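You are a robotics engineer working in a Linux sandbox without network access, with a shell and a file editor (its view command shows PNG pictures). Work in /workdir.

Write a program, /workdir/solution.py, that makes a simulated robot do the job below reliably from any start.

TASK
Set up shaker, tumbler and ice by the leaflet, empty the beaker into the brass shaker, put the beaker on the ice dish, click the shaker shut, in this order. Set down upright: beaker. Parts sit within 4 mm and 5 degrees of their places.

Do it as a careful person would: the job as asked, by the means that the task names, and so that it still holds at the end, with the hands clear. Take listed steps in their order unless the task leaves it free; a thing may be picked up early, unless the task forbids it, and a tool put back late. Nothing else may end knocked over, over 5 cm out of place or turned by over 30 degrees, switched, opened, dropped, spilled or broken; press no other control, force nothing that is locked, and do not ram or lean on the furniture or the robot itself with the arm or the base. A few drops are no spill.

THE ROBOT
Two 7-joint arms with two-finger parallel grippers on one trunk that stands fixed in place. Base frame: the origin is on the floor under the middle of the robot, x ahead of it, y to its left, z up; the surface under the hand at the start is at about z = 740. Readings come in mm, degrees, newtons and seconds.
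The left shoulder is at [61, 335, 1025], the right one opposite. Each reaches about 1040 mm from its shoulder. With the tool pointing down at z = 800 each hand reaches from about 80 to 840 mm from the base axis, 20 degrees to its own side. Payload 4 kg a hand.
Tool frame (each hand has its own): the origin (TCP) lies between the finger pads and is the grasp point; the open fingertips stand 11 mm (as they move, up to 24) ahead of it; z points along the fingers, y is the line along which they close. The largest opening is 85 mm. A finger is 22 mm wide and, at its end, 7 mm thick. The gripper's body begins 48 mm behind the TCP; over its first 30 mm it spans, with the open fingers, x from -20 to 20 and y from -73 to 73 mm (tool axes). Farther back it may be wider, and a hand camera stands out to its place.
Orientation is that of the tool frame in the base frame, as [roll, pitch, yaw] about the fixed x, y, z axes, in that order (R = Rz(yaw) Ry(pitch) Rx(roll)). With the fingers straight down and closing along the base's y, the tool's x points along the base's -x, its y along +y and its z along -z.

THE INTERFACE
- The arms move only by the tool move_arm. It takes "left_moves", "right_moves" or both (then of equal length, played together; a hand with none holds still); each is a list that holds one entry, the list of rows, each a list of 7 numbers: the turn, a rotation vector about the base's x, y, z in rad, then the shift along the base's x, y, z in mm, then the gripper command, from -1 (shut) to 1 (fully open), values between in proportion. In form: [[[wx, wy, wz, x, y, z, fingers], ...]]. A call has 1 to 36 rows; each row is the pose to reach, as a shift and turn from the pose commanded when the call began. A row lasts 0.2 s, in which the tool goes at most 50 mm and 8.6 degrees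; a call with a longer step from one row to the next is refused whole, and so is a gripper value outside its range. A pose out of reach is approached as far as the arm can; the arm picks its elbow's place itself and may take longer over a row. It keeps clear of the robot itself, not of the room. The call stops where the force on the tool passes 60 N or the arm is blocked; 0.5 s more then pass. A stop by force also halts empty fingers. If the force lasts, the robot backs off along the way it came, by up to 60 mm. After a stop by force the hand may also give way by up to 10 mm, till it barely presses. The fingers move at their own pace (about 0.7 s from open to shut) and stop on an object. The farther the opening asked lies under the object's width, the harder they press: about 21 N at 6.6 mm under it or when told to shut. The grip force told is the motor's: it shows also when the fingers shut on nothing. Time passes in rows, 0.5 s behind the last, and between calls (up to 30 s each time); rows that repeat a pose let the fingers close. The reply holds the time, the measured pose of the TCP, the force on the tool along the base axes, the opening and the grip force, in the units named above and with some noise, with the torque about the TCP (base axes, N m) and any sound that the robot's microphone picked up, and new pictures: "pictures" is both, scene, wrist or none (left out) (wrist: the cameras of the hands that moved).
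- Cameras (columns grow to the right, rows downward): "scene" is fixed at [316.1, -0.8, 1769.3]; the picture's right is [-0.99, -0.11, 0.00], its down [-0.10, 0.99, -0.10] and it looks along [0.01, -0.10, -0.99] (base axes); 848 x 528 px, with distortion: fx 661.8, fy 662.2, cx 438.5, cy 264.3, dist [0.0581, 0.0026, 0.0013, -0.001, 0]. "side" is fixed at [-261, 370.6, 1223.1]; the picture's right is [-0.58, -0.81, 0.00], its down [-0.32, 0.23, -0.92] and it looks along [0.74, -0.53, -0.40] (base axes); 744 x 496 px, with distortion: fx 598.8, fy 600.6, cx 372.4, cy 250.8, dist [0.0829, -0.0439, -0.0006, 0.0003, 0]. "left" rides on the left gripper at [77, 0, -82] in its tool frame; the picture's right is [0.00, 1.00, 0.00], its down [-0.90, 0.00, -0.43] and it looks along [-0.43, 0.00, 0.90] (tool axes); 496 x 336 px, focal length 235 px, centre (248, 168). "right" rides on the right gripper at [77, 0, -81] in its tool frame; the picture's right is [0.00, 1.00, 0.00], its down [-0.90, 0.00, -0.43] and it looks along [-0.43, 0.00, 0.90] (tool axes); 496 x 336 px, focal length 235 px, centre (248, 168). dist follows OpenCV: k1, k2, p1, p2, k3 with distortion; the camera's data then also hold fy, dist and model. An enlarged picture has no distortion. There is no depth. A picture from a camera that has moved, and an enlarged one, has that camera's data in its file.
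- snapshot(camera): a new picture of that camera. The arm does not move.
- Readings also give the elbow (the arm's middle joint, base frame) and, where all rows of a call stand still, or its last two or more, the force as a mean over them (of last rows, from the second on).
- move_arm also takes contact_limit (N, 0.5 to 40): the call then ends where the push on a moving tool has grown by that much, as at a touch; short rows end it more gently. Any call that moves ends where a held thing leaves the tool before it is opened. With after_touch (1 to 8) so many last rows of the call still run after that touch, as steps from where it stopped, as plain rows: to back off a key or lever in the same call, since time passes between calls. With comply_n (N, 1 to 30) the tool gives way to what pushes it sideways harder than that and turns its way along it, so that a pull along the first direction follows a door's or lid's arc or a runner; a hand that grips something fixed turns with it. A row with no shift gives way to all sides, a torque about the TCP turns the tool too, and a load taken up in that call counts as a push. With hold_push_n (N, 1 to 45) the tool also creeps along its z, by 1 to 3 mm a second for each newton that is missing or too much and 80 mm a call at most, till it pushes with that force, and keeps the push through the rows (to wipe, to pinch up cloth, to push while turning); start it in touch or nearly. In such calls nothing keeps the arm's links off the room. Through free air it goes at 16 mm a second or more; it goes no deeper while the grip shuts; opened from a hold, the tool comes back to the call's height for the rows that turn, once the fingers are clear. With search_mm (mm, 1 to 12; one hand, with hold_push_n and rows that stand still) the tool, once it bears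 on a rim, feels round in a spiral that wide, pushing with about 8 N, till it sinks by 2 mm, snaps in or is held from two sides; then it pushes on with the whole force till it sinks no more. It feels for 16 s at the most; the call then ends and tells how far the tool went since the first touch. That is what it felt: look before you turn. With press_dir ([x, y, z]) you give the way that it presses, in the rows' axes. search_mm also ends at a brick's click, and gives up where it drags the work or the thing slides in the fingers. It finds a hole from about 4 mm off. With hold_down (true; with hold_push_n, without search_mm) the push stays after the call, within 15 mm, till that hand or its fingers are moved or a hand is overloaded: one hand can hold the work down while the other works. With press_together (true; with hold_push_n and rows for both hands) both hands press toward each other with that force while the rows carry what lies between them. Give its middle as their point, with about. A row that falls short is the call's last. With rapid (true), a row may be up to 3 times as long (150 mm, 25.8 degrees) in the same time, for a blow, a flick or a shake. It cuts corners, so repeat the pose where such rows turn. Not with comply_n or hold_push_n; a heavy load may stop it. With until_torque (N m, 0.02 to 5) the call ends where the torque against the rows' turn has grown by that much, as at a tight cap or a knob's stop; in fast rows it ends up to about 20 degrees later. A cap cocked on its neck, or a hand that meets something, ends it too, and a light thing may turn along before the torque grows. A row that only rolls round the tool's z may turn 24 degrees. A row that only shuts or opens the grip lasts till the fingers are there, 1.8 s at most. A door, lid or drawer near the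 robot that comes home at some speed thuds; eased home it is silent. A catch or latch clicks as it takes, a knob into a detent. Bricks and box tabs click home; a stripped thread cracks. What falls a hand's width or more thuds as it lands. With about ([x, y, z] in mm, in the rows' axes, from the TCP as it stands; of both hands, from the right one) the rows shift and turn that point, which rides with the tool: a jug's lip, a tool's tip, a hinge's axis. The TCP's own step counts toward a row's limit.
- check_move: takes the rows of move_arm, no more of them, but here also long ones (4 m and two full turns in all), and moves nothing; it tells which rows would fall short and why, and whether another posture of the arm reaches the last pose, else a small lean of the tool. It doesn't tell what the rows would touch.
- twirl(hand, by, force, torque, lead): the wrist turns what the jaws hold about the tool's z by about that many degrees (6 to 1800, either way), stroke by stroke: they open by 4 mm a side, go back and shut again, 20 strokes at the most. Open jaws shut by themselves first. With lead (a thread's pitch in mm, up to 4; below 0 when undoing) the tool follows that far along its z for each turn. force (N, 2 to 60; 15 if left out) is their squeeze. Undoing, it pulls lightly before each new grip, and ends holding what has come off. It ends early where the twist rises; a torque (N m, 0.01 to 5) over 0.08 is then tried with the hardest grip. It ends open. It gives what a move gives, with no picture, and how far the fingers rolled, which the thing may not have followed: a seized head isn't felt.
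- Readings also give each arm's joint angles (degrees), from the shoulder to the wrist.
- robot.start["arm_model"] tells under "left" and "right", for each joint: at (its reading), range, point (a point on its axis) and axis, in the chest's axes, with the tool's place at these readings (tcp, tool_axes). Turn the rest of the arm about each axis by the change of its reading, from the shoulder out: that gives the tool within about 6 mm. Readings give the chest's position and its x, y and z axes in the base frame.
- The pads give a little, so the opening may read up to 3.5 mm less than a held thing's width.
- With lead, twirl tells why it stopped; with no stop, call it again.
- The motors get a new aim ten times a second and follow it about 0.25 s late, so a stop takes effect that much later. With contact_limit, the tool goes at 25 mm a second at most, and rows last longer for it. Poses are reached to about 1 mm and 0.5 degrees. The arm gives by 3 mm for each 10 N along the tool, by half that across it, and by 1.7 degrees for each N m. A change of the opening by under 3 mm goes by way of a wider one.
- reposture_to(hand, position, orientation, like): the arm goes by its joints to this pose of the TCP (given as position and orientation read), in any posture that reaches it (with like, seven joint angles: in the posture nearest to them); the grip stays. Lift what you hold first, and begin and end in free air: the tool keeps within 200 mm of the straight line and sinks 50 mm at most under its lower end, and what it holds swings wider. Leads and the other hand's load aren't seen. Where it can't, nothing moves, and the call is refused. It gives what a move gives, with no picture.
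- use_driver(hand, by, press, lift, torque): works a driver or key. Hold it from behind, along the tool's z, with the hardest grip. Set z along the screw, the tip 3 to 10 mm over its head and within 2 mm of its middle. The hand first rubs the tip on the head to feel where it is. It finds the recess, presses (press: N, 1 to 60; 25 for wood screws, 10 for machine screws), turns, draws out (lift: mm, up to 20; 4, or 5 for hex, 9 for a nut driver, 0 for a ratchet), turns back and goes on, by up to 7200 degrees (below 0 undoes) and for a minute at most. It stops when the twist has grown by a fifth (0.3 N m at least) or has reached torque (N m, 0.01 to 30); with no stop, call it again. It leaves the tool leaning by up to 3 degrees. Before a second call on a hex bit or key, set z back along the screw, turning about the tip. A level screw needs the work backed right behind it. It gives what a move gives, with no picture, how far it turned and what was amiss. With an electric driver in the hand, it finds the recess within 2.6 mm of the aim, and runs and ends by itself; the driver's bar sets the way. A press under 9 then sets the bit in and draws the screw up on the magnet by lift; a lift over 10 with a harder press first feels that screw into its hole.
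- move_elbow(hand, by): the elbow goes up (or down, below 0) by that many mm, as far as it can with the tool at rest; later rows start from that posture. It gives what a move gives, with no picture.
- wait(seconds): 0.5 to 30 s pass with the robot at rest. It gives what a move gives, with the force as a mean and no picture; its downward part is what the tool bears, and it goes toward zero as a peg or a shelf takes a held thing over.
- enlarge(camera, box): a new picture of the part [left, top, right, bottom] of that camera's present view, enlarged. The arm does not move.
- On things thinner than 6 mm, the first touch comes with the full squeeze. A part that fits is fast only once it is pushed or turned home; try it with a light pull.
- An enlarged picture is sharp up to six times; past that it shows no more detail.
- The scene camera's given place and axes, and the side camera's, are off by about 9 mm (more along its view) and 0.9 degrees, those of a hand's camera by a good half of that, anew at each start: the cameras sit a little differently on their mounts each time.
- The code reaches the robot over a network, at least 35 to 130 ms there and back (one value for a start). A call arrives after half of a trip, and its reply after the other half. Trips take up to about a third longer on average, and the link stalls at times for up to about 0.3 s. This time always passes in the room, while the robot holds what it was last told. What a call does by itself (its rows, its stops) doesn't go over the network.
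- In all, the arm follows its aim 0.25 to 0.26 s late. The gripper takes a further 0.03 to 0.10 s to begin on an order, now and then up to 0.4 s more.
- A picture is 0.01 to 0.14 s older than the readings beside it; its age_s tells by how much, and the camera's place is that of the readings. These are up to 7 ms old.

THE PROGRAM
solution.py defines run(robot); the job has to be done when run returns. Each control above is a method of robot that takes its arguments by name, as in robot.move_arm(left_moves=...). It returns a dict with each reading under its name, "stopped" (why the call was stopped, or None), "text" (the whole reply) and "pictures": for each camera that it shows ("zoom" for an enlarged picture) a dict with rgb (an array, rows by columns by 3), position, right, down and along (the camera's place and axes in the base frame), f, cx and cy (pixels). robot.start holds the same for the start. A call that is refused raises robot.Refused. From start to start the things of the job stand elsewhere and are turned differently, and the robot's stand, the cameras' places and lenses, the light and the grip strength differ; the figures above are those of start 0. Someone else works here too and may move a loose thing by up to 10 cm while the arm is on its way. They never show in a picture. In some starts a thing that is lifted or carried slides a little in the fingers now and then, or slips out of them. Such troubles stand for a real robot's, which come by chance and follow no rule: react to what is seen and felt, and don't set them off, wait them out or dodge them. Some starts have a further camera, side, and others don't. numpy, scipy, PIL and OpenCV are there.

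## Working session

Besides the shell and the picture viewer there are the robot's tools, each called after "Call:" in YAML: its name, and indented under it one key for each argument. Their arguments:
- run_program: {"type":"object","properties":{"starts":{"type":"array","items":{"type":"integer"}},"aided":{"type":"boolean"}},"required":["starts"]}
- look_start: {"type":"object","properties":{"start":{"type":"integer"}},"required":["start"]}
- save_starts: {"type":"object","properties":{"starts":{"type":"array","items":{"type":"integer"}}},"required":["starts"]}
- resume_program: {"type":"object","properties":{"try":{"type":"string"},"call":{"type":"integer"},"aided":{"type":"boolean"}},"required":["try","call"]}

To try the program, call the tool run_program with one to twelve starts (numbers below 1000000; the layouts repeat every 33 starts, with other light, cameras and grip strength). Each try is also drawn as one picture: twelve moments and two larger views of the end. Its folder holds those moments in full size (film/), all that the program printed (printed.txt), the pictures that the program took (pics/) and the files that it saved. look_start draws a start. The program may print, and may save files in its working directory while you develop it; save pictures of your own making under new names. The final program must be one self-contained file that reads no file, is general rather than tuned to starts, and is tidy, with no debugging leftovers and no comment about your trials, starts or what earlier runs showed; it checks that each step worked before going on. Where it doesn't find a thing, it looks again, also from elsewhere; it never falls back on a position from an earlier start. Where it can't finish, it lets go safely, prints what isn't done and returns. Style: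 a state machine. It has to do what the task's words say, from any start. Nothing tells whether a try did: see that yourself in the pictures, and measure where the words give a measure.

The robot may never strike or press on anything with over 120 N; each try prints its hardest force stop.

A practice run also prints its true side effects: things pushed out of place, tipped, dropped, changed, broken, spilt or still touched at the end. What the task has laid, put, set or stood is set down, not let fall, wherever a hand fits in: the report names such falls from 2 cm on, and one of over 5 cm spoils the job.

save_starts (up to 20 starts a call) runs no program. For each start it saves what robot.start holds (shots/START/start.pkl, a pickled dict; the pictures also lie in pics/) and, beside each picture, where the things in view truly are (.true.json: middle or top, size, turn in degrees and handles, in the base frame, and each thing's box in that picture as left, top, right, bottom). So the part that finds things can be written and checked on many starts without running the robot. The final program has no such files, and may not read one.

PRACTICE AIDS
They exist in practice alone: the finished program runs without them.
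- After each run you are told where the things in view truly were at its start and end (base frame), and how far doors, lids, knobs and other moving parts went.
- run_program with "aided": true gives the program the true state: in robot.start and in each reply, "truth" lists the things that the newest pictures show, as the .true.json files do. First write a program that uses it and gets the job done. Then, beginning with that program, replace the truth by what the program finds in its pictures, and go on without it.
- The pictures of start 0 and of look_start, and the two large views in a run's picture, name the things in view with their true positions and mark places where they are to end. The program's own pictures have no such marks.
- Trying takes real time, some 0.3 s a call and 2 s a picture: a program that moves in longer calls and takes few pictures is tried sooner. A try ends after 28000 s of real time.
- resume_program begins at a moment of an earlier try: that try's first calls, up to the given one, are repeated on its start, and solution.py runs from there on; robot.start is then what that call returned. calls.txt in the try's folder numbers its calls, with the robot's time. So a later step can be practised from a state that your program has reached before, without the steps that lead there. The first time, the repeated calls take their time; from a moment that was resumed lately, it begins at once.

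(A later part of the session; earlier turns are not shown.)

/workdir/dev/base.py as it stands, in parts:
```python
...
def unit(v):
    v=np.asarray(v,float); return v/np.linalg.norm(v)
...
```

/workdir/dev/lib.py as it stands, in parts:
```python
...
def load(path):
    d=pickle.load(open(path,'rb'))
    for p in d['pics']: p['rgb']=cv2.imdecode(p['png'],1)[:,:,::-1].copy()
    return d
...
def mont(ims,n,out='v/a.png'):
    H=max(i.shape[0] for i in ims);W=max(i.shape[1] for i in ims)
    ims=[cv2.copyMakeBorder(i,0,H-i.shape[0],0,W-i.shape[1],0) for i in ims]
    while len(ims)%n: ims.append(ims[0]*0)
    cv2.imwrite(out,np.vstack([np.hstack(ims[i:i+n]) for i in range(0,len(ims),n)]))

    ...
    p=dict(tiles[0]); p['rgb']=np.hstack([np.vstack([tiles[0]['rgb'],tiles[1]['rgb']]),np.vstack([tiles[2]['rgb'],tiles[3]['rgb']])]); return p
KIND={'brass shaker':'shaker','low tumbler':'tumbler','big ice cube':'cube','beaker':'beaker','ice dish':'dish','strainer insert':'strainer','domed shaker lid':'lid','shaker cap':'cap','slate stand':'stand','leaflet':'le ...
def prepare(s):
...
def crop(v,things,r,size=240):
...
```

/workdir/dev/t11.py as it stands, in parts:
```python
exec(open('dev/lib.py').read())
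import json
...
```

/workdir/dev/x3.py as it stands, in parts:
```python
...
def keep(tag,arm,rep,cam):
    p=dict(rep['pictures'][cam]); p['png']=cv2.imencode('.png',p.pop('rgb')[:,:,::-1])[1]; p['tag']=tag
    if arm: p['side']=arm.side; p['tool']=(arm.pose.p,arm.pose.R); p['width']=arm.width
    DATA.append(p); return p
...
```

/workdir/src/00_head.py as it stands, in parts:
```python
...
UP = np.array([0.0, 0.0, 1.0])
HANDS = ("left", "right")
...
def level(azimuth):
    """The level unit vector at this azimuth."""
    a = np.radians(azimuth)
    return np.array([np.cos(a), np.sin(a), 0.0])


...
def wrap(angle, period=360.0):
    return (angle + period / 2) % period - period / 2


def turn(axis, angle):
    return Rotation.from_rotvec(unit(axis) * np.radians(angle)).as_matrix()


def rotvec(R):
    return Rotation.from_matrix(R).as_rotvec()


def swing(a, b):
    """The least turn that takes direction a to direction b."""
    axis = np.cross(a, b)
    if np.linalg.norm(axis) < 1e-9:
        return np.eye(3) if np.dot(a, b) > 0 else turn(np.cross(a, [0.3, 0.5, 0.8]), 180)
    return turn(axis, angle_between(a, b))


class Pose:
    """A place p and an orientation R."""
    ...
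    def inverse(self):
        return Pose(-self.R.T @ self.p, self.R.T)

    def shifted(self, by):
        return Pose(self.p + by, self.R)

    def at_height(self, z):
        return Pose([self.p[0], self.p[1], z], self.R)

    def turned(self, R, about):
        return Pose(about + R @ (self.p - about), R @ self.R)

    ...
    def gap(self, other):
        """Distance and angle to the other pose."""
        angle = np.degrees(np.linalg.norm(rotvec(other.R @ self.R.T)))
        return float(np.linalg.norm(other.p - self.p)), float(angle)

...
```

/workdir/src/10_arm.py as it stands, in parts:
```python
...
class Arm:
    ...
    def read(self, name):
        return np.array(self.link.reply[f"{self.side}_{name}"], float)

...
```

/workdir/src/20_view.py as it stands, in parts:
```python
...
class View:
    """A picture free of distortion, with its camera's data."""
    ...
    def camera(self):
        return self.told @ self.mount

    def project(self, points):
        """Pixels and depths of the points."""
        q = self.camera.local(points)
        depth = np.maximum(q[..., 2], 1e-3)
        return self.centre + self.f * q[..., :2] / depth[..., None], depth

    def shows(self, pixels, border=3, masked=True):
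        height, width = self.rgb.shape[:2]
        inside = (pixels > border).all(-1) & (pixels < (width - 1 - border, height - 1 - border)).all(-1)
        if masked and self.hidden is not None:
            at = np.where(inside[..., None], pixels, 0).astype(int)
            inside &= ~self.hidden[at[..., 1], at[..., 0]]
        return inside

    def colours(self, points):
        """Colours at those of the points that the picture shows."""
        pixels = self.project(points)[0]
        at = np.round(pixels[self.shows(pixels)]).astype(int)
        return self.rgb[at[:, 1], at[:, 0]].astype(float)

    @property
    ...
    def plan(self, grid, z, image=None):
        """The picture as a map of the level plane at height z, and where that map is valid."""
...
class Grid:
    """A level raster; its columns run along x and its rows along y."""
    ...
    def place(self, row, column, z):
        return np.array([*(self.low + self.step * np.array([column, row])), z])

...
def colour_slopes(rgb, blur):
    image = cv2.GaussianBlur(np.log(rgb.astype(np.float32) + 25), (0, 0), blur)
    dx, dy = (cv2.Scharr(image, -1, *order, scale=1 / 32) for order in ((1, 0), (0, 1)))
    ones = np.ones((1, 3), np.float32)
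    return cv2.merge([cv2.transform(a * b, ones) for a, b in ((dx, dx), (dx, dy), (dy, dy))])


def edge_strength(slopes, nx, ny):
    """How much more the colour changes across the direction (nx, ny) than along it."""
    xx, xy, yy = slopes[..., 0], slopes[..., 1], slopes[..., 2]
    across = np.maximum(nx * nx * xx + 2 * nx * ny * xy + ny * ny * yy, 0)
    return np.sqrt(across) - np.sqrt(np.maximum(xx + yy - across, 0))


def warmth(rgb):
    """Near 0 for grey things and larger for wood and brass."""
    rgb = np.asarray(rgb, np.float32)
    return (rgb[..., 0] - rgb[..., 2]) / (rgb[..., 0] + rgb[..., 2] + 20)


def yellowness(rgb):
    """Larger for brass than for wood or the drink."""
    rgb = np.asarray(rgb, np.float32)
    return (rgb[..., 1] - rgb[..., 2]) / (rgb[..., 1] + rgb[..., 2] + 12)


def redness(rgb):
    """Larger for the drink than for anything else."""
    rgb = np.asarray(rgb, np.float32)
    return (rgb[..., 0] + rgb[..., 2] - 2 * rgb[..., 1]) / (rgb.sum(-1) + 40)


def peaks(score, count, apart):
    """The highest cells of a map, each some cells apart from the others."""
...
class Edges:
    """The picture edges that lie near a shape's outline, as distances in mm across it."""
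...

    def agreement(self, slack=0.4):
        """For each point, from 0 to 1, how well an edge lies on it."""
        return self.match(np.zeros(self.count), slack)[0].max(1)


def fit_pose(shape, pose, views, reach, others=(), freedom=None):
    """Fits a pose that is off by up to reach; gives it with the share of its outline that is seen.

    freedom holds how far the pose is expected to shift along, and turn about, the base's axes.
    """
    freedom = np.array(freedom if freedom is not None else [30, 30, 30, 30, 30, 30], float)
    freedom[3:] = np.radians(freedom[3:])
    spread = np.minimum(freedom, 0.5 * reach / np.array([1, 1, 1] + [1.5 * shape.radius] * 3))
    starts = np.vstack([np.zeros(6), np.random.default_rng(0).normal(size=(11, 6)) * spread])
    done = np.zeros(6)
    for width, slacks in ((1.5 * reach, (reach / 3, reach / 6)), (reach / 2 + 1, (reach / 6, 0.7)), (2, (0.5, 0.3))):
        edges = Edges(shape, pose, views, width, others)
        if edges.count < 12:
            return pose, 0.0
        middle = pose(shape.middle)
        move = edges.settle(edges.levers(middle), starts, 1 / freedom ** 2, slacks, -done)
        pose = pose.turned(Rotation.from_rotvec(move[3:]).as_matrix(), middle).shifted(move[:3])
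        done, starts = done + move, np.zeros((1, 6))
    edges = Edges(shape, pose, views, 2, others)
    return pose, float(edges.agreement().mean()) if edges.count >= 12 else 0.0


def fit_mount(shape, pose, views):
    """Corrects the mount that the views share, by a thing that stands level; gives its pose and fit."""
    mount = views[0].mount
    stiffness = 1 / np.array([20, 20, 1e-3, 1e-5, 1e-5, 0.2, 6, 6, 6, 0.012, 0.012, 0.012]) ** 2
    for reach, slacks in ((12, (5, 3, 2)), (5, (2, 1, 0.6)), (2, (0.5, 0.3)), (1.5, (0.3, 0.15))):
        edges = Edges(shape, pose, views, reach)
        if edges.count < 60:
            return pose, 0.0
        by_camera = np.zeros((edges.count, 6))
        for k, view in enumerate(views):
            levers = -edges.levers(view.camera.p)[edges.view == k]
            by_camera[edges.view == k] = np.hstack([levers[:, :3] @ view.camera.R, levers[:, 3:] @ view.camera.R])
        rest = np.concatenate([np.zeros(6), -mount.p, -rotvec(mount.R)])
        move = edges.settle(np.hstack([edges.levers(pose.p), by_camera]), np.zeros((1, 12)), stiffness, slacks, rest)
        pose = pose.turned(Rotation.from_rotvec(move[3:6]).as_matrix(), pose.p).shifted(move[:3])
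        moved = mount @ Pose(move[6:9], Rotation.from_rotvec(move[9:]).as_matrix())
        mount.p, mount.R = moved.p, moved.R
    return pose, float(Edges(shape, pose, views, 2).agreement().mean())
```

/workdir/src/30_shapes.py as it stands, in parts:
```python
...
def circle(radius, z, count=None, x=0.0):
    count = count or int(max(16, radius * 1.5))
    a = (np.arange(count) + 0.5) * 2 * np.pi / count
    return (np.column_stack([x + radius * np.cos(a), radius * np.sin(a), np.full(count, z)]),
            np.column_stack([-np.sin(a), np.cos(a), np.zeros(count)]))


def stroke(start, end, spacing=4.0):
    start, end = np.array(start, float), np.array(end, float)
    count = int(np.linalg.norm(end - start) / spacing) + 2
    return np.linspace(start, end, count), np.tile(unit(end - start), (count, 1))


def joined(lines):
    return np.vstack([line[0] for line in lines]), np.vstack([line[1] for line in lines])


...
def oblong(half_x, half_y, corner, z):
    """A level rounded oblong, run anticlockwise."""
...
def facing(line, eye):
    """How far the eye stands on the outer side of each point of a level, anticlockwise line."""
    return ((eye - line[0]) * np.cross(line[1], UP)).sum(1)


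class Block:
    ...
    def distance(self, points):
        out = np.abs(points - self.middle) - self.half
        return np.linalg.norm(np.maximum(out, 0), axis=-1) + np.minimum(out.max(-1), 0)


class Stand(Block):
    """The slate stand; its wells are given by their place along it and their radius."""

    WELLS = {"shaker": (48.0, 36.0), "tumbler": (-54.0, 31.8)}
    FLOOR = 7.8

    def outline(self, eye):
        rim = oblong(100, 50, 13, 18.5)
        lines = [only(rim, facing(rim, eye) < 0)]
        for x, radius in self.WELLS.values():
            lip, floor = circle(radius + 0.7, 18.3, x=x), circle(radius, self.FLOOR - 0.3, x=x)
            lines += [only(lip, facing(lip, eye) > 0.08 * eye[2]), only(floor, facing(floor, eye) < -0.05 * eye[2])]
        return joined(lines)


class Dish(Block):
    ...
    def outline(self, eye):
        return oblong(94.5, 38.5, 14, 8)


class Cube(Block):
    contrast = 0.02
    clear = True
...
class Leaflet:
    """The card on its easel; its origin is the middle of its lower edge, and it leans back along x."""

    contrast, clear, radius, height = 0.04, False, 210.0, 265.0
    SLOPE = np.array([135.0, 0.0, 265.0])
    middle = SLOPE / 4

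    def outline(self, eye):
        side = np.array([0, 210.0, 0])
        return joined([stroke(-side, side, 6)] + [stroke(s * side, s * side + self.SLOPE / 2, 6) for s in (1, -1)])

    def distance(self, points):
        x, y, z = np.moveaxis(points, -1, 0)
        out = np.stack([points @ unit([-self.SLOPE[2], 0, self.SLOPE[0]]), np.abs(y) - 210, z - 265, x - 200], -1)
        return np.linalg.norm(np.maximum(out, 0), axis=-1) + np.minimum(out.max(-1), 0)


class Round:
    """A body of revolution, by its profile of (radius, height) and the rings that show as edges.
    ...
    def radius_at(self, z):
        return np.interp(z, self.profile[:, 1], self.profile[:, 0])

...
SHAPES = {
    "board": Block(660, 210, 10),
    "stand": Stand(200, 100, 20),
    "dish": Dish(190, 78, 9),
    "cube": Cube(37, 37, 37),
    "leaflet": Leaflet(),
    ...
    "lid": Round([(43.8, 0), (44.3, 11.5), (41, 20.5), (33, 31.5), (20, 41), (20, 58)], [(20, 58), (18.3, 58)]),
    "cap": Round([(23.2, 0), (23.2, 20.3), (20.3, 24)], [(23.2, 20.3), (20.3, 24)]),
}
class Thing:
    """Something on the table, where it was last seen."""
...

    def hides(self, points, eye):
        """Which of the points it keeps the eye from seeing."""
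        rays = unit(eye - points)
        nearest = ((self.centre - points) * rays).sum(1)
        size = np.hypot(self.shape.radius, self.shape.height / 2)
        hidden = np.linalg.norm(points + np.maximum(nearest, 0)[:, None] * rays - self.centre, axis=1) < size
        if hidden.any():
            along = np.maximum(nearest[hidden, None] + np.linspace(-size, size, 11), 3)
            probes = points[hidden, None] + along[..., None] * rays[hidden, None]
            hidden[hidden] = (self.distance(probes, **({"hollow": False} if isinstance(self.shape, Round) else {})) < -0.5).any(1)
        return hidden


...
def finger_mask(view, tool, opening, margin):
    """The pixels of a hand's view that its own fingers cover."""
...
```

View /workdir/v/a.png

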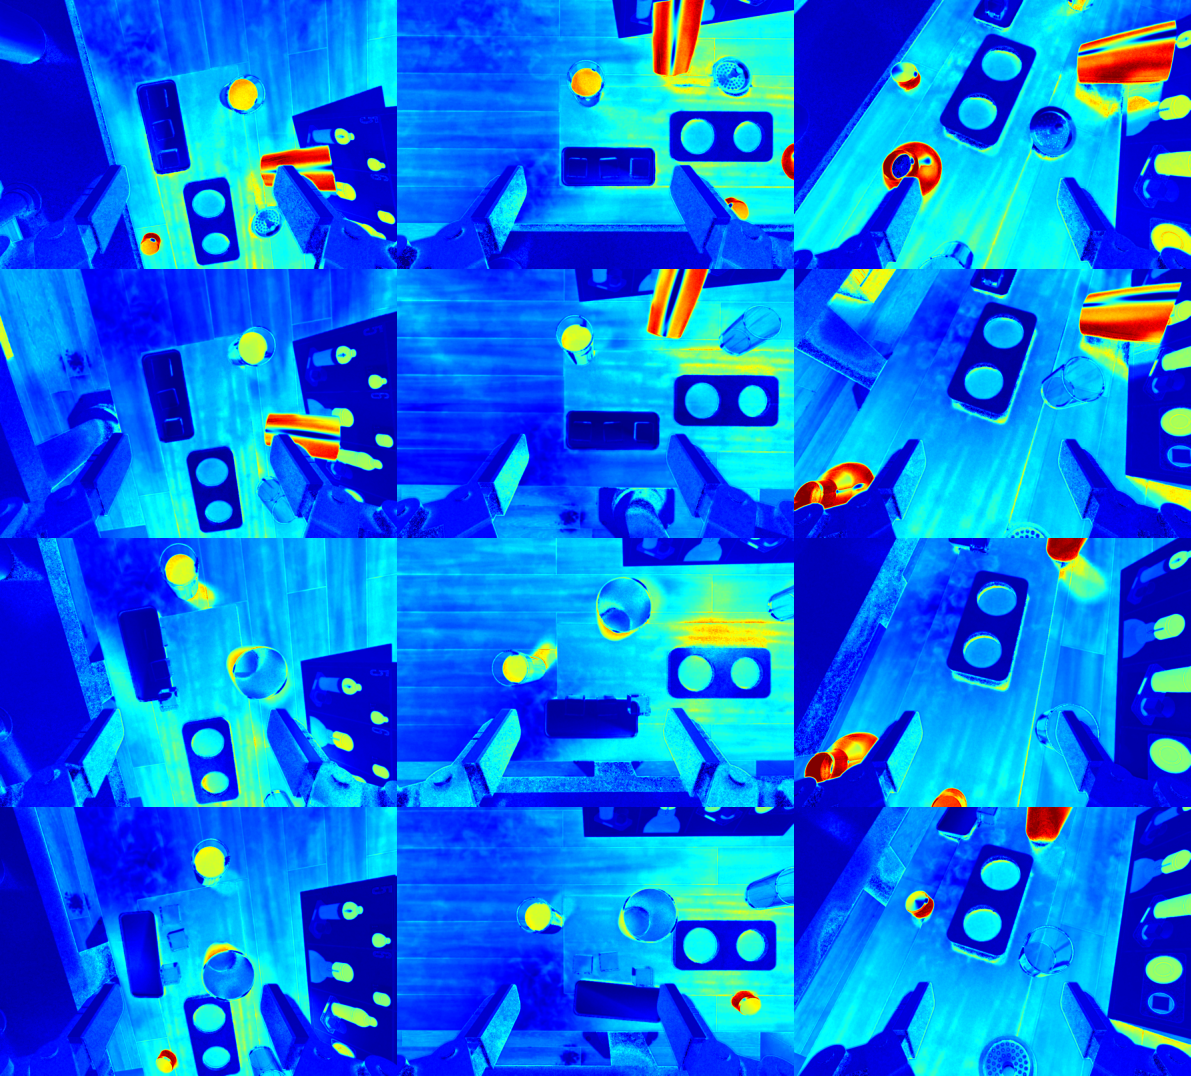

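```bash
cd /workdir && python3 - <<'EOF'
import re
s=open('src/20_view.py').read()
s=s.replace('''def yellowness(rgb):
    """Larger for brass than for wood or the drink."""
    rgb = np.asarray(rgb, np.float32)
    return (rgb[..., 1] - rgb[..., 2]) / (rgb[..., 1] + rgb[..., 2] + 12)
''','''def brassiness(rgb):
    """From 0 for wood and grey things to 1 for brass."""
    rgb = np.asarray(rgb, np.float32)
    yellow = (rgb[..., 1] - rgb[..., 2]) / (rgb[..., 1] + rgb[..., 2] + 12)
    return np.clip((yellow - 0.31) / 0.15, 0, 1)
''')
open('src/20_view.py','w').write(s)
s=open('src/30_shapes.py').read()
s=s.replace('''        return np.linalg.norm(np.maximum(out, 0), axis=-1) + np.minimum(out.max(-1), 0)


class Stand''','''        return np.linalg.norm(np.maximum(out, 0), axis=-1) + np.minimum(out.max(-1), 0)

    def top(self, points):
        """The height of its upper face at the points' x and y."""
        return np.where((np.abs(points[..., :2]) < self.half[:2]).all(-1), self.height, -1e3)

    def skin(self):
        """Points on its surface, the lowest first."""
        return self.middle + self.half * [(x, y, z) for z in (-1, 0, 1) for x in (-1, 0, 1) for y in (-1, 0, 1)]


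class Stand''')
s=s.replace('''        return oblong(94.5, 38.5, 14, 8)
''','''        return oblong(94.5, 38.5, 14, 8)

    def top(self, points):
        return np.where((np.abs(points[..., :2]) < self.half[:2] - 4).all(-1), self.FLOOR, super().top(points))
''')
s=s.replace('''    def outline(self, eye):
        lines = [circle(*ring) for ring in self.rings]''','''    def skin(self):
        """Points on its surface, the lowest first."""
        heights = np.union1d(self.profile[:, 1], np.arange(0, self.height, 12))
        return np.vstack([circle(self.radius_at(z), z, 16)[0] for z in heights])

    def outline(self, eye):
        lines = [circle(*ring) for ring in self.rings]''')
s=s.replace('''    def hides(self, points, eye):''','''    def top(self, points):
        """The height of its upper face over or under the points."""
        local = self.pose.local(points)
        return self.pose(np.column_stack([local[:, :2], self.shape.top(local)]))[:, 2]

    def hides(self, points, eye):''')
s=s.replace('''(self.distance(probes, **({"hollow": False} if isinstance(self.shape, Round) else {})) < -0.5)''','''(self.distance(probes) < -0.5)''')
open('src/30_shapes.py','w').write(s)
EOF
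cat > src/40_find.py <<'EOF'
# ---------------------------------------------------------------- finding things

TABLE = 740.0
GROUND = ("board", "stand", "dish")
LEVEL = [20, 20, 0.01, 0.01, 0.01, 15]


def blended(views, grid, z, feature):
    """A colour feature on the plane at height z, averaged over the views that show each place."""
    total, count = np.zeros(grid.size[::-1], np.float32), np.zeros(grid.size[::-1], np.float32)
    for view in views:
        image, valid = view.plan(grid, z)
        total += feature(image) * valid
        count += valid
    return np.where(count > 0, total / np.maximum(count, 1), total.sum() / max(count.sum(), 1)).astype(np.float32)


def match_pattern(field, grid, z, pattern, size, yaws, count):
    """The places and yaws where the field is most like pattern(x, y), which is 1, -1 or, to ignore, 0."""
    half = int(size / grid.step)
    offsets = np.dstack(np.meshgrid(*[np.arange(-half, half + 1) * grid.step] * 2))
    scores = []
    for yaw in yaws:
        kernel = pattern(offsets @ level(yaw)[:2], offsets @ level(yaw + 90)[:2]).astype(np.float32)
        kernel = np.where(kernel > 0, 1 / (kernel > 0).sum(), kernel / (kernel < 0).sum()).astype(np.float32)
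        scores.append(cv2.filter2D(field, -1, kernel))
    best = np.argmax(scores, 0)
    return [(score, Pose(grid.place(row, column, z), turn(UP, yaws[best[row, column]])))
            for score, row, column in peaks(np.max(scores, 0), count, int(30 / grid.step))]


def patch(x, y, half_x, half_y, border):
    return 2.0 * ((abs(x) < half_x) & (abs(y) < half_y)) - ((abs(x) < half_x + border) & (abs(y) < half_y + border))


def dish_pattern(x, y):
    return patch(x, y, 95, 39, 14)


def stand_pattern(x, y):
    wells = sum(np.hypot(x - at, y) < radius for at, radius in Stand.WELLS.values())
    return np.where(wells, -1, patch(x, y, 100, 50, 8))


def leaflet_pattern(x, y):
    return patch(x - 20, y, 20, 212, 30) * (x < 40)


def greyness(rgb):
    return -np.clip(warmth(rgb), 0.05, 0.35)


def paleness(rgb):
    return greyness(rgb) + np.clip(np.asarray(rgb, np.float32)[..., 2] / 700, 0, 0.2)


def guess_stand(view):
    """How well the view shows something like the stand, and its rough pose."""
    grid = Grid([100, -600], [950, 600], 4.0)
    field = blended([view], grid, TABLE + 30, lambda rgb: greyness(rgb) - rgb[..., 0] / np.float32(900))
    return match_pattern(field, grid, TABLE + 10, stand_pattern, 125, np.arange(0, 360, 10), 1)[0]


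class Space:
    """How well some views agree, at each place and height, on a level edge of each direction, and on brass."""

    DIRECTIONS = BRASS = 8

    def __init__(self, views, low, high, step, contrast):
        self.grid, self.pad = Grid(low, high, step), int(105 / step)
        self.heights = np.arange(low[2], high[2] + 2 * step, 2 * step)
        columns, rows = self.grid.size
        self.space = np.zeros((len(self.heights), self.BRASS + 1, rows + 2 * self.pad, columns + 2 * self.pad), np.float32)
        total = self.space[:, :, self.pad:-self.pad, self.pad:-self.pad]
        count = np.zeros((len(self.heights), 1, rows, columns), np.float32)
        wide, middle = Grid(np.array(low[:2]) - 40, np.array(high[:2]) + 40, step / 2), self.heights.mean()
        for view in views:
            maps, eye = self.maps(*view.plan(wide, middle), contrast), view.camera.p
            for k, z in enumerate(self.heights):
                scale = (eye[2] - middle) / (eye[2] - z)
                shift = (eye[:2] + scale * (self.grid.low - eye[:2]) - wide.low) / wide.step
                M = np.column_stack([2 * scale * np.eye(2), shift])
                for layer, source in zip([*total[k], count[k, 0]], maps):
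                    layer += cv2.warpAffine(source, M, self.grid.size, flags=cv2.INTER_LINEAR | cv2.WARP_INVERSE_MAP)
        total /= count + 0.6

    def maps(self, image, valid, contrast):
        slopes, maps = colour_slopes(image, 0.8), []
        valid = cv2.erode(valid.astype(np.uint8), np.ones((7, 7))).astype(np.float32)
        for a in np.arange(self.DIRECTIONS) * np.pi / self.DIRECTIONS:
            strength = np.maximum(edge_strength(slopes, np.float32(np.cos(a)), np.float32(np.sin(a))), 0)
            strength = cv2.dilate(strength / (strength + contrast), np.ones((3, 3)))
            maps.append(cv2.blur(strength, (3, 3)) - 0.7 * cv2.blur(strength, (21, 21)))
        return [a * valid for a in maps + [cv2.blur(brassiness(image), (5, 5))]] + [valid]

    def match(self, poses, count, line=None, inside=(), outside=()):
        """The best places for an edge line, or for brass with none around it, tried in each of the poses."""
        columns, rows = self.grid.size
        scores = np.zeros((len(poses), rows, columns), np.float32)
        for score, pose in zip(scores, poses):
            if line:
                points, tangents = pose(line[0]), line[1] @ pose.R.T
                across = np.arctan2(-tangents[:, 0], tangents[:, 1]) / np.pi * self.DIRECTIONS
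                channels = np.round(across).astype(int) % self.DIRECTIONS
            else:
                points = pose(np.vstack([inside, outside]))
                channels = np.full(len(points), self.BRASS)
            layers = np.abs(points[:, 2:] - self.heights).argmin(1)
            cells = self.pad + np.round(points[:, :2] / self.grid.step).astype(int)
            for k, (layer, channel, (x, y)) in enumerate(zip(layers, channels, cells)):
                add = np.add if line or k < len(inside) else np.subtract
                add(score, self.space[layer, channel, y:y + rows, x:x + columns], out=score)
        best = scores.argmax(0)
        return [poses[best[row, column]].shifted(self.grid.place(row, column, 0))
                for _, row, column in peaks(scores.max(0), count, int(14 / self.grid.step))]


def ground(points, others):
    """The height of the table, board, stand or dish under each point."""
    points = np.atleast_2d(points)
    return np.max([np.full(len(points), TABLE)] + [other.top(points) for other in others if other.kind in GROUND], 0)


def grounded(thing, others):
    """The thing's pose, raised or lowered till it rests on what is under it."""
    points = thing.pose(0.97 * thing.shape.skin())
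    return thing.pose.shifted(UP * (ground(points, others) - points[:, 2]).max())


def tilted(tilt, azimuth):
    return turn(level(azimuth + 90), tilt)


def looks_right(thing, views):
    """From 0 to 1, how well the colours at the thing's pose suit its kind."""
    shape, colours = thing.shape, [np.zeros((0, 3))]
    if thing.kind in ("cube", "stand", "beaker"):
        return 1.0
    for view in views:
        if thing.kind == "dish":
            probes = oblong(84, 29, 8, 5)[0]
        elif thing.kind == "leaflet":
            probes = stroke([5, -200, 10], [5, 200, 10])[0]
        else:
            probes = shape.near_side(thing.pose.local(view.camera.p))
        colours.append(view.colours(thing.pose(probes)))
    colours = np.vstack(colours)
    if len(colours) < 8:
        return 0.7
    if thing.kind in ("dish", "leaflet"):
        return float(np.interp(np.mean(warmth(colours) < 0.25), [0.3, 0.8], [0, 1]))
    brass = float(np.interp(brassiness(colours).mean(), [0.15, 0.45], [0, 1]))
    if thing.kind in ("strainer", "tumbler"):
        return (1 - 0.7 * brass) * float(np.interp(np.median(redness(colours)), [0.1, 0.2], [1, 0]))
    return brass


def clashes(thing, others):
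    """Whether the thing would take up the room of another one."""
    for other in others:
        if other.kind == "board" or (other.kind in GROUND) != (thing.kind in GROUND):
            continue
        a, b = sorted((thing, other), key=lambda one: one.shape.radius)
        if b.distance(a.centre) < (-5 if b.kind == "leaflet" else 8):
            return True
    return False


def opaque(things):
    return [thing for thing in things if not thing.shape.clear and thing.kind not in GROUND]


def fit_resting(kind, guess, views, reach, others):
    """Fits a thing that rests on something; where it stands about level, it is taken to stand level."""
    shape, hiding = SHAPES[kind], opaque(others)
    freedom = {"leaflet": LEVEL, "dish": [20, 20, 6, 5, 5, 10], "cube": [10, 10, 3, 12, 12, 15]}.get(kind)
    pose, score = fit_pose(shape, guess, views, reach, hiding, freedom)
    if reach > 10:
        pose, score = fit_pose(shape, pose, views, 6, hiding, freedom)
    thing = Thing(kind, pose, score)
    if kind != "leaflet":
        if pose.tilt < 6:
            flat = pose.turned(swing(pose.axis, UP), thing.centre)
            flat, flat_score = fit_pose(shape, flat.at_height(ground(flat.p, others)[0]), views, 3, hiding, LEVEL)
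            if flat_score > 0.85 * score:
                thing = Thing(kind, flat, max(score, flat_score))
        thing.score *= np.interp(thing.pose.gap(grounded(thing, others))[0], [7, 14], [1, 0.3])
    thing.score *= looks_right(thing, views)
    return thing


class Search:
    """Looks for things in some views of one part of the table."""

    TILTS = {"shaker": (11,), "tumbler": (9, 16), "beaker": (), "strainer": (7, 13), "lid": (9,), "cap": (16,)}

    def __init__(self, views, middle, half):
        self.views, self.low, self.high = views, middle[:2] - half, middle[:2] + half
        self.spaces = {}

    def space(self, fine):
        if fine not in self.spaces:
            bottom, top, step, contrast = (33, 57, 1.4, 0.02) if fine else (8, 132, 2.4, 0.05)
            self.spaces[fine] = Space(self.views, [*self.low, TABLE + bottom], [*self.high, TABLE + top], step, contrast)
        return self.spaces[fine]

    def pale(self, z, pattern, size, yaws, count):
        grid = Grid(self.low, self.high, 4.0)
        field = blended(self.views, grid, TABLE + z, paleness)
        return [pose for _, pose in match_pattern(field, grid, TABLE + z, pattern, size, yaws, count)]

    def guesses(self, kind, others):
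        """Rough poses, each with how far it may be off."""
        shape = SHAPES[kind]
        if kind == "dish":
            found = self.pale(14, dish_pattern, 125, np.arange(0, 180, 6), 4)
            return [(pose.at_height(TABLE + z), 7) for pose in found for z in (0, 10)]
        if kind == "leaflet":
            return [(pose, 16) for pose in self.pale(0, leaflet_pattern, 255, np.arange(-36, 37, 3), 4)]
        if kind == "cube":
            top = joined([stroke(*np.array([[17.7, -14, 36.2], [17.7, 14, 36.2]]) @ turn(UP, a), 3.5) for a in range(0, 360, 90)])
            poses = [Pose(UP * (TABLE + z), turn(UP, yaw)) for z in (0, 10, 14, 18) for yaw in np.arange(0, 90, 7.5)]
            return [(grounded(Thing(kind, pose), others), 4) for pose in self.space(True).match(poses, 10, top)]
        poses = [Pose(UP * TABLE), Pose(UP * (TABLE + 10))]
        poses += [Pose(UP * (TABLE + 6), tilted(tilt, a)) for tilt in self.TILTS[kind] for a in range(0, 360, 45)]
        rings = joined([circle(*ring, 28) for ring in shape.rings + ([(44, 8)] if kind == "lid" else [])])
        found = [(pose, 5) for pose in self.space(False).match(poses, 6, rings)]
        return found + ([(pose, 14) for pose in self.fallen_shakers()] if kind == "shaker" else [])

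    def fallen_shakers(self):
        shape, found = SHAPES["shaker"], []
        inside = [(0, y, z) for y in (-28, -14, 14, 28) for z in range(8, 118, 17)]
        outside = [(0, y, z) for y in (-52, 52) for z in range(8, 118, 17)]
        outside += [(0, y, z) for y in (-25, 0, 25) for z in (-30, -16, 140)]
        for tilt, height in ((87, 37), (55, 59)):
            turns = [tilted(tilt, a) for a in range(0, 360, 12)]
            poses = [Pose(UP * (TABLE + height) - R @ shape.middle, R) for R in turns]
            for pose in self.space(False).match(poses, 2, inside=inside, outside=outside):
                found += [pose, pose.turned(turn(UP, 180), pose(shape.middle))]
        return found

    def find(self, kind, others):
        """The things of this kind that may be there, the likeliest first."""
        guesses = [guess for guess in self.guesses(kind, others) if not clashes(Thing(kind, guess[0]), others)]
        fitted = [fit_resting(kind, guess, self.views, reach, others) for guess, reach in guesses]
        found = []
        for thing in sorted(fitted, key=lambda thing: -thing.score):
            if not clashes(thing, others + found):
                found.append(thing)
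        return found


EOF
python3 - <<'EOF'
s=open('/workdir/src/30_shapes.py').read()
s=s.replace('''    def outline(self, eye):
        lines = [circle(*ring) for ring in self.rings]''','''    def near_side(self, eye):
        """Points on that part of its outer wall which the eye sees."""
        points = []
        for a, b, normal in zip(self.profile, self.profile[1:], self.normals[1:]):
            for radius, z in np.linspace(a, b, int(np.linalg.norm(b - a) / 6) + 2)[1:-1]:
                ring = circle(radius, z, 16)
                square = facing(ring, eye) * normal[0] + (eye[2] - z) * normal[1]
                points.append(ring[0][square > 0.15 * np.linalg.norm(eye)])
        return np.vstack(points)

    def outline(self, eye):
        lines = [circle(*ring) for ring in self.rings]''')
s=s.replace('''"cap": Round([(23.2, 0), (23.2, 20.3), (20.3, 24)]''','''"cap": Round([(23.2, 0), (23.2, 20.3), (20.3, 24), (1, 24.01)]''')
open('/workdir/src/30_shapes.py','w').write(s)
EOF
cat > dev/t9.py <<'EOF'
exec(open('dev/lib.py').read())
ims=[]
for s in sys.argv[1:]:
    t0=time.time(); st,views,ice,T=prepare(s); print('==',s,st.p,round(time.time()-t0,1))
    S=Search(views,st.p+[50,0,0],np.array([280,470]))
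    others=[Thing('stand',st),Thing('board',st.at_height(740))]
    for kind in('leaflet','dish','shaker','beaker','lid','strainer','tumbler','cap','cube'):
        if kind=='cube': S=Search(views,others[3].centre,190)
        t0=time.time(); keep=S.find(kind,others); n=3 if kind=='cube' else 1
        o=''
        for f in keep[:n]:
            t=min(T.get(kind,[{'centre':[0,0,0],'tilt':0,'yaw':0}]),key=lambda t:np.linalg.norm(f.centre-t['centre']))
            o+=f" {f.score:.2f} err {(f.centre-t['centre']).round(1)} tilt {f.pose.tilt:.0f}/{t['tilt']}"+(f" yaw {wrap(f.pose.yaw-t['yaw'],90):.1f}" if kind in('cube','dish','leaflet') else '')
            others.append(f)
        print(kind,o,'next',[round(float(f.score),2) for f in keep[n:n+2]],round(time.time()-t0,1))
        if kind=='leaflet':
            p,sc=fit_pose(SHAPES[kind],keep[0].pose,views,10,(),[10,10,.1,.1,10,5]); print('   free',p.p-keep[0].pose.p,np.degrees(rotvec(p.R@keep[0].pose.R.T)),sc)
            c=[crop(v,keep[:1],260,300) for v in views]; ims+=[a for a in c if a is not None][:1]
mont(ims,5)
EOF
time python3 dev/t9.py 33 63 45 56 6
```

```text
== 33 [ 369.18 -120.72  750.  ] 4.4
leaflet  0.56 err [ -28.2 -183.4  -66.7] tilt 0/0 yaw -0.2 next [0.44, 0.35] 0.6
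   free [-1.21  2.48  1.92] [0.08 3.07 0.52] 0.6115688881172209
dish  0.93 err [ 365.3 -339.6  -10.4] tilt 6/0 yaw 9.8 next [0.81] 1.2
shaker  0.61 err [ 2.3 -1.  -1.1] tilt 57/57 next [0.07, 0.0] 8.7
beaker  0.71 err [ 0.3  0.3 -0.5] tilt 0/0 next [0.49, 0.14] 0.6
lid  0.59 err [ 0.9 -1.  -1.7] tilt 1/0 next [0.0, 0.0] 1.6
strainer  0.69 err [ 1.3 -0.3 -0.2] tilt 10/10 next [0.08] 1.3
tumbler  0.64 err [ 1.1 -0.4 -0.5] tilt 0/0 next [] 0.7
cap  0.58 err [ 0.1 -0.6 -2.1] tilt 1/0 next [0.0, 0.0] 0.5
cube  0.27 err [ 332.3 -233.7   -9.1] tilt 9/0 yaw -5.1 0.23 err [ 342.4 -323.9  -18.9] tilt 7/0 yaw 8.9 next [] 4.4
== 63 [618.44 -19.72 750.  ] 4.0
leaflet  0.41 err [-59.7  -5.8 -66.8] tilt 0/0 yaw 0.6 next [0.29, 0.24] 0.8
   free [-1.56  0.23  2.88] [-0.21  4.32  0.09] 0.6196292960830393
dish  0.83 err [ 343.4 -250.6   -9.5] tilt 0/0 yaw 6.5 next [0.79, 0.75] 1.4
shaker  0.56 err [ 1.9 -0.2 -1.6] tilt 62/62 next [0.0, 0.0] 11.6
beaker  0.63 err [-0.5  0.7 -0.5] tilt 0/0 next [0.18, 0.17] 1.3
lid  0.54 err [-0.8 -0.2 -1.9] tilt 8/8 next [0.04, 0.0] 0.9
strainer  0.70 err [ 0.4  0.1 -0.5] tilt 0/2 next [0.08] 0.7
tumbler  0.72 err [ 0.3  0.8 -0.7] tilt 12/12 next [] 0.5
cap  0.58 err [ 0.3 -0.1  0. ] tilt 0/0 next [0.0, 0.0] 0.4
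cube  0.26 err [ 318.8 -136.2   -3.2] tilt 4/0 yaw -12.9 0.25 err [ 329.  -315.4  -12.4] tilt 10/0 yaw 10.8 0.13 err [ 297.2 -206.1   -7.1] tilt 12/0 yaw 13.1 next [] 2.6
== 45 [ 417.7  -170.71  750.  ] 6.0
leaflet  0.72 err [-59.7  -1.9 -66.7] tilt 0/0 yaw 0.4 next [0.68, 0.0] 0.7
   free [-0.25  0.59  0.36] [0.38 0.49 0.22] 0.7238358338865242
dish  0.79 err [ 428.2 -449.7   -9.5] tilt 0/0 yaw 1.2 next [0.69, 0.67] 1.1
shaker  0.55 err [ 0.2 -0.8  0. ] tilt 0/0 next [0.08] 15.7
beaker  0.70 err [ 1.5 -1.2 -0.5] tilt 0/0 next [0.22, 0.17] 0.9
lid  0.55 err [-0.3 -1.1 -1.6] tilt 8/7 next [] 0.9
strainer  0.67 err [-0.2 -1.1 -0.5] tilt 0/2 next [0.08] 0.7
tumbler  0.66 err [ 0.1 -0.7 -0.5] tilt 0/0 next [] 0.7
cap  0.62 err [ 0.1 -0.8 -0. ] tilt 0/0 next [0.0, 0.0] 0.5
cube  0.28 err [ 299.2 -308.5  -16.2] tilt 4/0 yaw 6.2 0.25 err [ 313.9 -414.6  -19.5] tilt 3/0 yaw 6.8 0.19 err [ 302.5 -370.7  -18.5] tilt 0/0 yaw 9.0 next [] 2.5
== 56 [ 467.68 -119.89  750.  ] 1.6
leaflet  0.76 err [-59.6   0.1 -66.8] tilt 0/0 yaw 0.1 next [0.72, 0.63] 0.8
   free [-1.1  -0.55  2.1 ] [-0.61  3.27 -0.3 ] 0.7956811912810731
dish  0.74 err [ 1.1 -0.4 -0.1] tilt 10/9 yaw 0.2 next [0.67] 1.0
shaker  0.55 err [0.1 0.1 0. ] tilt 0/0 next [0.13] 10.2
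beaker  0.73 err [ 0.4 -0.6 -0.5] tilt 0/0 next [0.36, 0.32] 0.8
lid  0.59 err [-0.4 -1.2 -1.4] tilt 11/10 next [] 0.6
strainer  0.66 err [ 0.1 -0.3  0.5] tilt 0/0 next [0.09] 1.2
tumbler  0.67 err [-0.  -0.4 -0.5] tilt 0/0 next [] 1.2
cap  0.56 err [-0.3 -0.3 -1.4] tilt 17/16 next [0.0, 0.0] 0.4
cube  0.56 err [-0.4 -0.1  0.5] tilt 0/90 yaw -13.3 0.54 err [ 1.  -1.2  0.5] tilt 0/90 yaw -22.9 0.25 err [ 0.4 -0.   0.5] tilt 0/0 yaw 1.2 next [0.24, 0.14] 3.9
== 6 [518.44 -68.92 750.  ] 1.3
leaflet  0.53 err [-59.6 -11.2 -66.7] tilt 0/0 yaw -0.4 next [0.5, 0.49] 0.7
   free [-0.71  0.92  1.22] [0.11 2.01 0.16] 0.5029253555246089
dish  0.75 err [ 0.4 -0.5  0.5] tilt 0/0 yaw 0.3 next [0.09] 1.3
shaker  0.53 err [-0.8  0.6 -0. ] tilt 0/0 next [0.13] 10.3
beaker  0.65 err [-1.3  0.3 -0.5] tilt 0/0 next [0.24, 0.19] 0.7
lid  0.52 err [-0.2  0.6 -0.9] tilt 8/8 next [0.0] 1.1
strainer  0.72 err [0.3 0.9 0.5] tilt 0/0 next [0.08] 0.7
tumbler  0.64 err [0.1 0.7 0.7] tilt 12/12 next [] 0.7
cap  0.55 err [-0.2  1.1  0. ] tilt 0/0 next [0.0, 0.0] 0.5
cube  0.52 err [0.  0.3 0.5] tilt 0/0 yaw -0.3 0.46 err [ 0.1 -0.5  0.5] tilt 0/0 yaw -0.3 0.45 err [-0.   0.6  0.5] tilt 0/0 yaw 0.8 next [0.3, 0.27] 3.7
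real	2m3.743s
user	1m30.037s
sys	0m31.708s
```

```bash
cd /workdir && python3 - <<'EOF'
s=open('src/20_view.py').read()
s=s.replace('''        """Colours at those of the points that the picture shows."""
        pixels = self.project(points)[0]
        at = np.round(pixels[self.shows(pixels)]).astype(int)
        return self.rgb[at[:, 1], at[:, 0]].astype(float)
''','''        """Which of the points the picture shows, and the colours there."""
        pixels = self.project(points)[0]
        shown = self.shows(pixels)
        at = np.round(pixels[shown]).astype(int)
        return shown, self.rgb[at[:, 1], at[:, 0]].astype(float)
''')
s=s.replace('''    edges = Edges(shape, pose, views, 2, others)
    return pose, float(edges.agreement().mean()) if edges.count >= 12 else 0.0
''','''    return pose, Edges(shape, pose, views, 2, others).score(0.4 * shape.radius * len(views) ** 0.5)
''')
s=s.replace('''    def agreement(self, slack=0.4):
        """For each point, from 0 to 1, how well an edge lies on it."""
        return self.match(np.zeros(self.count), slack)[0].max(1)
''','''    def score(self, doubt=0.0):
        """From 0 to 1, how well edges lie on the points; doubt counts as so many points with no edge."""
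        if not self.count:
            return 0.0
        return float(self.match(np.zeros(self.count), 0.4)[0].max(1).sum() / (self.count + doubt))
''')
s=s.replace("float(Edges(shape, pose, views, 2).agreement().mean())","Edges(shape, pose, views, 2).score()")
open('src/20_view.py','w').write(s)
s=open('src/30_shapes.py').read()
s=s.replace("np.array([135.0, 0.0, 265.0])","np.array([153.0, 0.0, 265.0])")
open('src/30_shapes.py','w').write(s)
s=open('src/40_find.py').read()
a=s.index('def looks_right'); b=s.index('def clashes')
s=s[:a]+'''def looks_right(thing, views):
    """From 0 to 1, how well the colours at the thing's pose suit its kind."""
    if thing.kind in ("cube", "stand", "beaker"):
        return 1.0
    if thing.kind in ("dish", "leaflet"):
        probes = oblong(84, 29, 8, 5)[0] if thing.kind == "dish" else stroke([5, -200, 10], [5, 200, 10])[0]
        grey, count = np.zeros((2, len(probes)))
        for view in views:
            shown, colours = view.colours(thing.pose(probes))
            grey[shown] += warmth(colours) < 0.25
            count += shown
        return float(np.interp(np.mean((grey + 0.05) / (count + 0.1)), [0.3, 0.9], [0, 1]))
    sides = [thing.pose(thing.shape.near_side(thing.pose.local(view.camera.p))) for view in views]
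    colours = np.vstack([view.colours(side)[1] for view, side in zip(views, sides)])
    if len(colours) < 8:
        return 0.7
    brass = float(np.interp(brassiness(colours).mean(), [0.15, 0.45], [0, 1]))
    if thing.kind in ("strainer", "tumbler"):
        return (1 - 0.7 * brass) * float(np.interp(np.median(redness(colours)), [0.1, 0.2], [1, 0]))
    return brass


'''+s[b:]
s=s.replace('''        if other.kind == "board" or (other.kind in GROUND) != (thing.kind in GROUND):
            continue''','''        if other.kind == "board" or other.kind in GROUND and thing.kind not in ("dish", "leaflet"):
            continue''')
s=s.replace('''    points = thing.pose(0.97 * thing.shape.skin())
''','''    skin = thing.shape.skin()
    points = thing.pose(skin - 3 * unit(skin * [1, 1, 0]))
''')
open('src/40_find.py','w').write(s)
EOF
export OMP_NUM_THREADS=1; (python3 dev/t9.py 33 63 45 > /tmp/a.txt &  python3 dev/t9.py 56 6 > /tmp/b.txt; wait); grep -E "==|leaf|free|dish|cube|shaker" /tmp/a.txt /tmp/b.txt -h
```

```text
== 33 [ 369.18 -120.72  750.  ] 10.5
leaflet  0.17 err [-53.6  -9.9 -66.7] tilt 0/0 yaw -0.2 next [0.12, 0.12] 0.7
   free [-1.89  0.58  3.41] [0.09 4.73 0.47] 0.3466698998245752
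dish  0.69 err [ 2.1 -0.1 -2.3] tilt 3/0 yaw -0.0 next [] 1.0
shaker  0.57 err [ 2.3 -1.  -1.1] tilt 57/57 next [0.06, 0.0] 9.9
cube  0.58 err [ 0.7  0.7 -2.1] tilt 0/0 yaw -0.5 0.56 err [ 0.5  1.3 -2.4] tilt 0/0 yaw 0.2 0.55 err [ 0.7  0.2 -2.7] tilt 0/0 yaw -2.5 next [0.29, 0.24] 3.7
== 63 [618.44 -19.72 750.  ] 7.2
leaflet  0.24 err [-55.3  -4.9 -66.7] tilt 0/0 yaw 0.5 next [0.17, 0.13] 0.8
   free [ 0.1  -0.11 -0.12] [-0.07 -0.27 -0.06] 0.3588975680310959
dish  0.64 err [-1.  -0.3  0.5] tilt 0/0 yaw 0.0 next [] 0.9
shaker  0.51 err [ 1.9 -0.2 -1.6] tilt 62/62 next [0.0, 0.0] 13.9
cube  0.55 err [0.5 0.4 0.5] tilt 0/0 yaw -1.0 0.52 err [ 0.6  0.1 -0.8] tilt 3/0 yaw 0.5 0.51 err [ 0.5  1.8 -1.7] tilt 2/0 yaw 0.3 next [0.45, 0.26] 4.2
== 45 [ 417.7  -170.71  750.  ] 1.1
leaflet  0.43 err [-55.2  -1.8 -66.7] tilt 0/0 yaw 0.4 next [0.42, 0.41] 0.7
   free [ 0.13 -0.56 -0.18] [-0.2  -0.43 -0.11] 0.42469958626805
dish  0.57 err [ 1.7 -1.5  0.5] tilt 0/0 yaw -0.2 next [] 0.7
shaker  0.52 err [ 0.2 -0.8  0. ] tilt 0/0 next [0.08] 9.6
cube  0.51 err [-0.  -1.2  0.5] tilt 0/0 yaw 1.2 0.45 err [-0.3 -0.2 -3.5] tilt 0/13 yaw 1.1 0.42 err [ 2.8 -1.6  0.9] tilt 6/14 yaw 0.9 next [0.33, 0.29] 3.5
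== 56 [ 467.68 -119.89  750.  ] 10.1
leaflet  0.47 err [-55.1   0.9 -66.8] tilt 0/0 yaw 0.1 next [0.46, 0.4] 1.0
   free [ 0.67 -0.1  -1.15] [ 0.04 -1.77  0.02] 0.4836145470774886
dish  0.65 err [ 1.1 -0.4 -0.1] tilt 10/9 yaw 0.2 next [] 0.9
shaker  0.53 err [0.1 0.1 0. ] tilt 0/0 next [0.13] 9.8
cube  0.55 err [ 0.4 -0.   0.5] tilt 0/0 yaw 1.2 0.53 err [-0.4 -0.1  0.5] tilt 0/90 yaw -13.3 0.50 err [ 1.  -1.2  0.5] tilt 0/90 yaw -22.9 next [0.23, 0.13] 3.9
== 6 [518.44 -68.92 750.  ] 8.0
leaflet  0.29 err [-55.4  -3.2 -66.7] tilt 0/0 yaw -0.4 next [0.28, 0.25] 0.8
   free [-3.3  -1.18  6.35] [-0.06  8.43  0.13] 0.36683079878751423
dish  0.65 err [ 0.4 -0.5  0.5] tilt 0/0 yaw 0.3 next [] 1.6
shaker  0.50 err [-0.8  0.6 -0. ] tilt 0/0 next [0.12] 12.9
cube  0.49 err [0.  0.3 0.5] tilt 0/0 yaw -0.5 0.42 err [-0.   0.6  0.5] tilt 0/0 yaw 0.8 0.41 err [ 0.1 -0.5  0.5] tilt 0/0 yaw -0.3 next [0.28, 0.26] 3.8
```

```bash
cd /workdir && python3 - <<'EOF'
s=open('src/20_view.py').read()
s=s.replace("score(0.4 * shape.radius * len(views) ** 0.5)","score(0.4 * min(shape.radius, 45) * len(views) ** 0.5)")
open('src/20_view.py','w').write(s)
s=open('src/40_find.py').read()
s=s.replace('''(-5 if b.kind == "leaflet" else 8)''','''(-5 if b.kind == "leaflet" else 0.75 * min(a.shape.radius, a.shape.height / 2))''')
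open('src/40_find.py','w').write(s)
EOF
cat > dev/t12.py <<'EOF'
exec(open('dev/lib.py').read())
import json
on=[]
for s in range(33):
    d=pickle.load(open(f'shots/{s}/start.pkl','rb')); o=''
    T=[t for f in glob.glob(f'shots/{s}/pics/*.true.json') for t in json.load(open(f))['things'] if t['name'] in('slate stand','shaker board')]
    for cam in HANDS:
        v=View(d['pictures'][cam]); tool=Pose(d[cam+'_position'],Rotation.from_euler('xyz',d[cam+'_orientation'],degrees=True).as_matrix())
        v.hidden=finger_mask(v,tool,85,7)
        m=tool.inverse()@v.told; on.append([*m.p,*m.R[:,2],v.f,*v.rgb.shape[:2]])
        sc,p=guess_stand(v); o+=f' {sc:.2f} {(p.p[:2]-(T[0]["centre"][:2] if T else [0,0])).round()} {p.yaw:.0f} |'
    print(s,o)
print(np.min(on,0),np.max(on,0))
EOF
python3 dev/t12.py; sed -n 1,12p runs/008_start7/calls.txt | cut -c1-200; grep -n "enlarge" runs/007_start33/calls.txt | head -2
```

```text
0  0.30 [0. 4.] 90 | 0.29 [4. 8.] 90 |
1  0.22 [ 2. 14.] 90 | 0.28 [ 6. -2.] 90 |
2  0.28 [-4.  2.] 90 | 0.32 [0. 6.] 90 |
3  0.29 [ 0. 10.] 90 | 0.27 [0. 2.] 90 |
4  0.22 [ 2. 14.] 90 | 0.22 [ 2. -2.] 90 |
5  0.15 [-2. 98.] 90 | 0.27 [-6.  2.] 90 |
6  0.28 [-2. -2.] 90 | 0.27 [2. 6.] 90 |
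7  0.27 [8. 4.] 90 | 0.28 [-4.  0.] 90 |
8  0.28 [-6.  4.] 90 | 0.29 [-6. -8.] 90 |
9  0.29 [-2.  2.] 90 | 0.26 [-6. -2.] 90 |
10  0.25 [524. -64.] 90 | 0.28 [524. -72.] 90 |
11  0.25 [508. -16.] 90 | 0.27 [524. -20.] 90 |
12  0.30 [2. 6.] 90 | 0.29 [-2.  2.] 90 |
13  0.28 [-2.  4.] 90 | 0.29 [-6. -4.] 90 |
14  0.29 [-4.  8.] 90 | 0.31 [-8. -4.] 90 |
15  0.26 [-10.  10.] 90 | 0.26 [-2. -6.] 90 |
16  0.26 [ 512. -120.] 90 | 0.27 [ 520. -120.] 90 |
17  0.31 [-12.  12.] 90 | 0.30 [-8.  0.] 90 |
18  0.29 [416. -52.] 90 | 0.29 [412. -72.] 90 |
19  0.28 [-8.  6.] 90 | 0.28 [-8. -2.] 90 |
20  0.27 [-2.  6.] 90 | 0.27 [2. 6.] 90 |
21  0.26 [ 0. -2.] 90 | 0.28 [-8. -2.] 90 |
22  0.15 [416. 144.] 90 | 0.27 [412.  28.] 90 |
23  0.24 [0. 4.] 90 | 0.27 [4. 0.] 90 |
24  0.24 [468. -72.] 90 | 0.25 [464. -68.] 90 |
25  0.29 [0. 8.] 90 | 0.27 [8. 0.] 90 |
26  0.28 [ 0. -2.] 90 | 0.28 [0. 2.] 90 |
27  0.23 [-6. -2.] 90 | 0.27 [-6. -6.] 90 |
28  0.30 [0. 6.] 90 | 0.28 [-4.  2.] 90 |
29  0.26 [-2.  2.] 90 | 0.25 [-6.  6.] 90 |
30  0.12 [608. -20.] 90 | 0.24 [616. -24.] 90 |
31  0.08 [  4. 104.] -90 | 0.31 [4. 0.] 90 |
32  0.27 [ 516. -112.] 90 | 0.28 [ 516. -112.] 90 |
[ 75.76  -1.   -82.6   -0.43  -0.     0.9  234.8  336.   496.  ] [ 78.6    1.2  -79.6   -0.43   0.     0.9  234.8  336.   496.  ]
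1 3.8 s move_arm
2 18.9 s reposture_to
3 20.0 s move_arm
4 20.8 s move_arm
5 22.0 s move_arm
6 22.1 s snapshot
7 22.1 s enlarge
8 23.4 s move_arm
9 24.6 s move_arm
10 25.8 s move_arm
11 25.8 s snapshot
12 25.9 s enlarge
6:6 26.9 s enlarge
7:7 27.0 s enlarge
```

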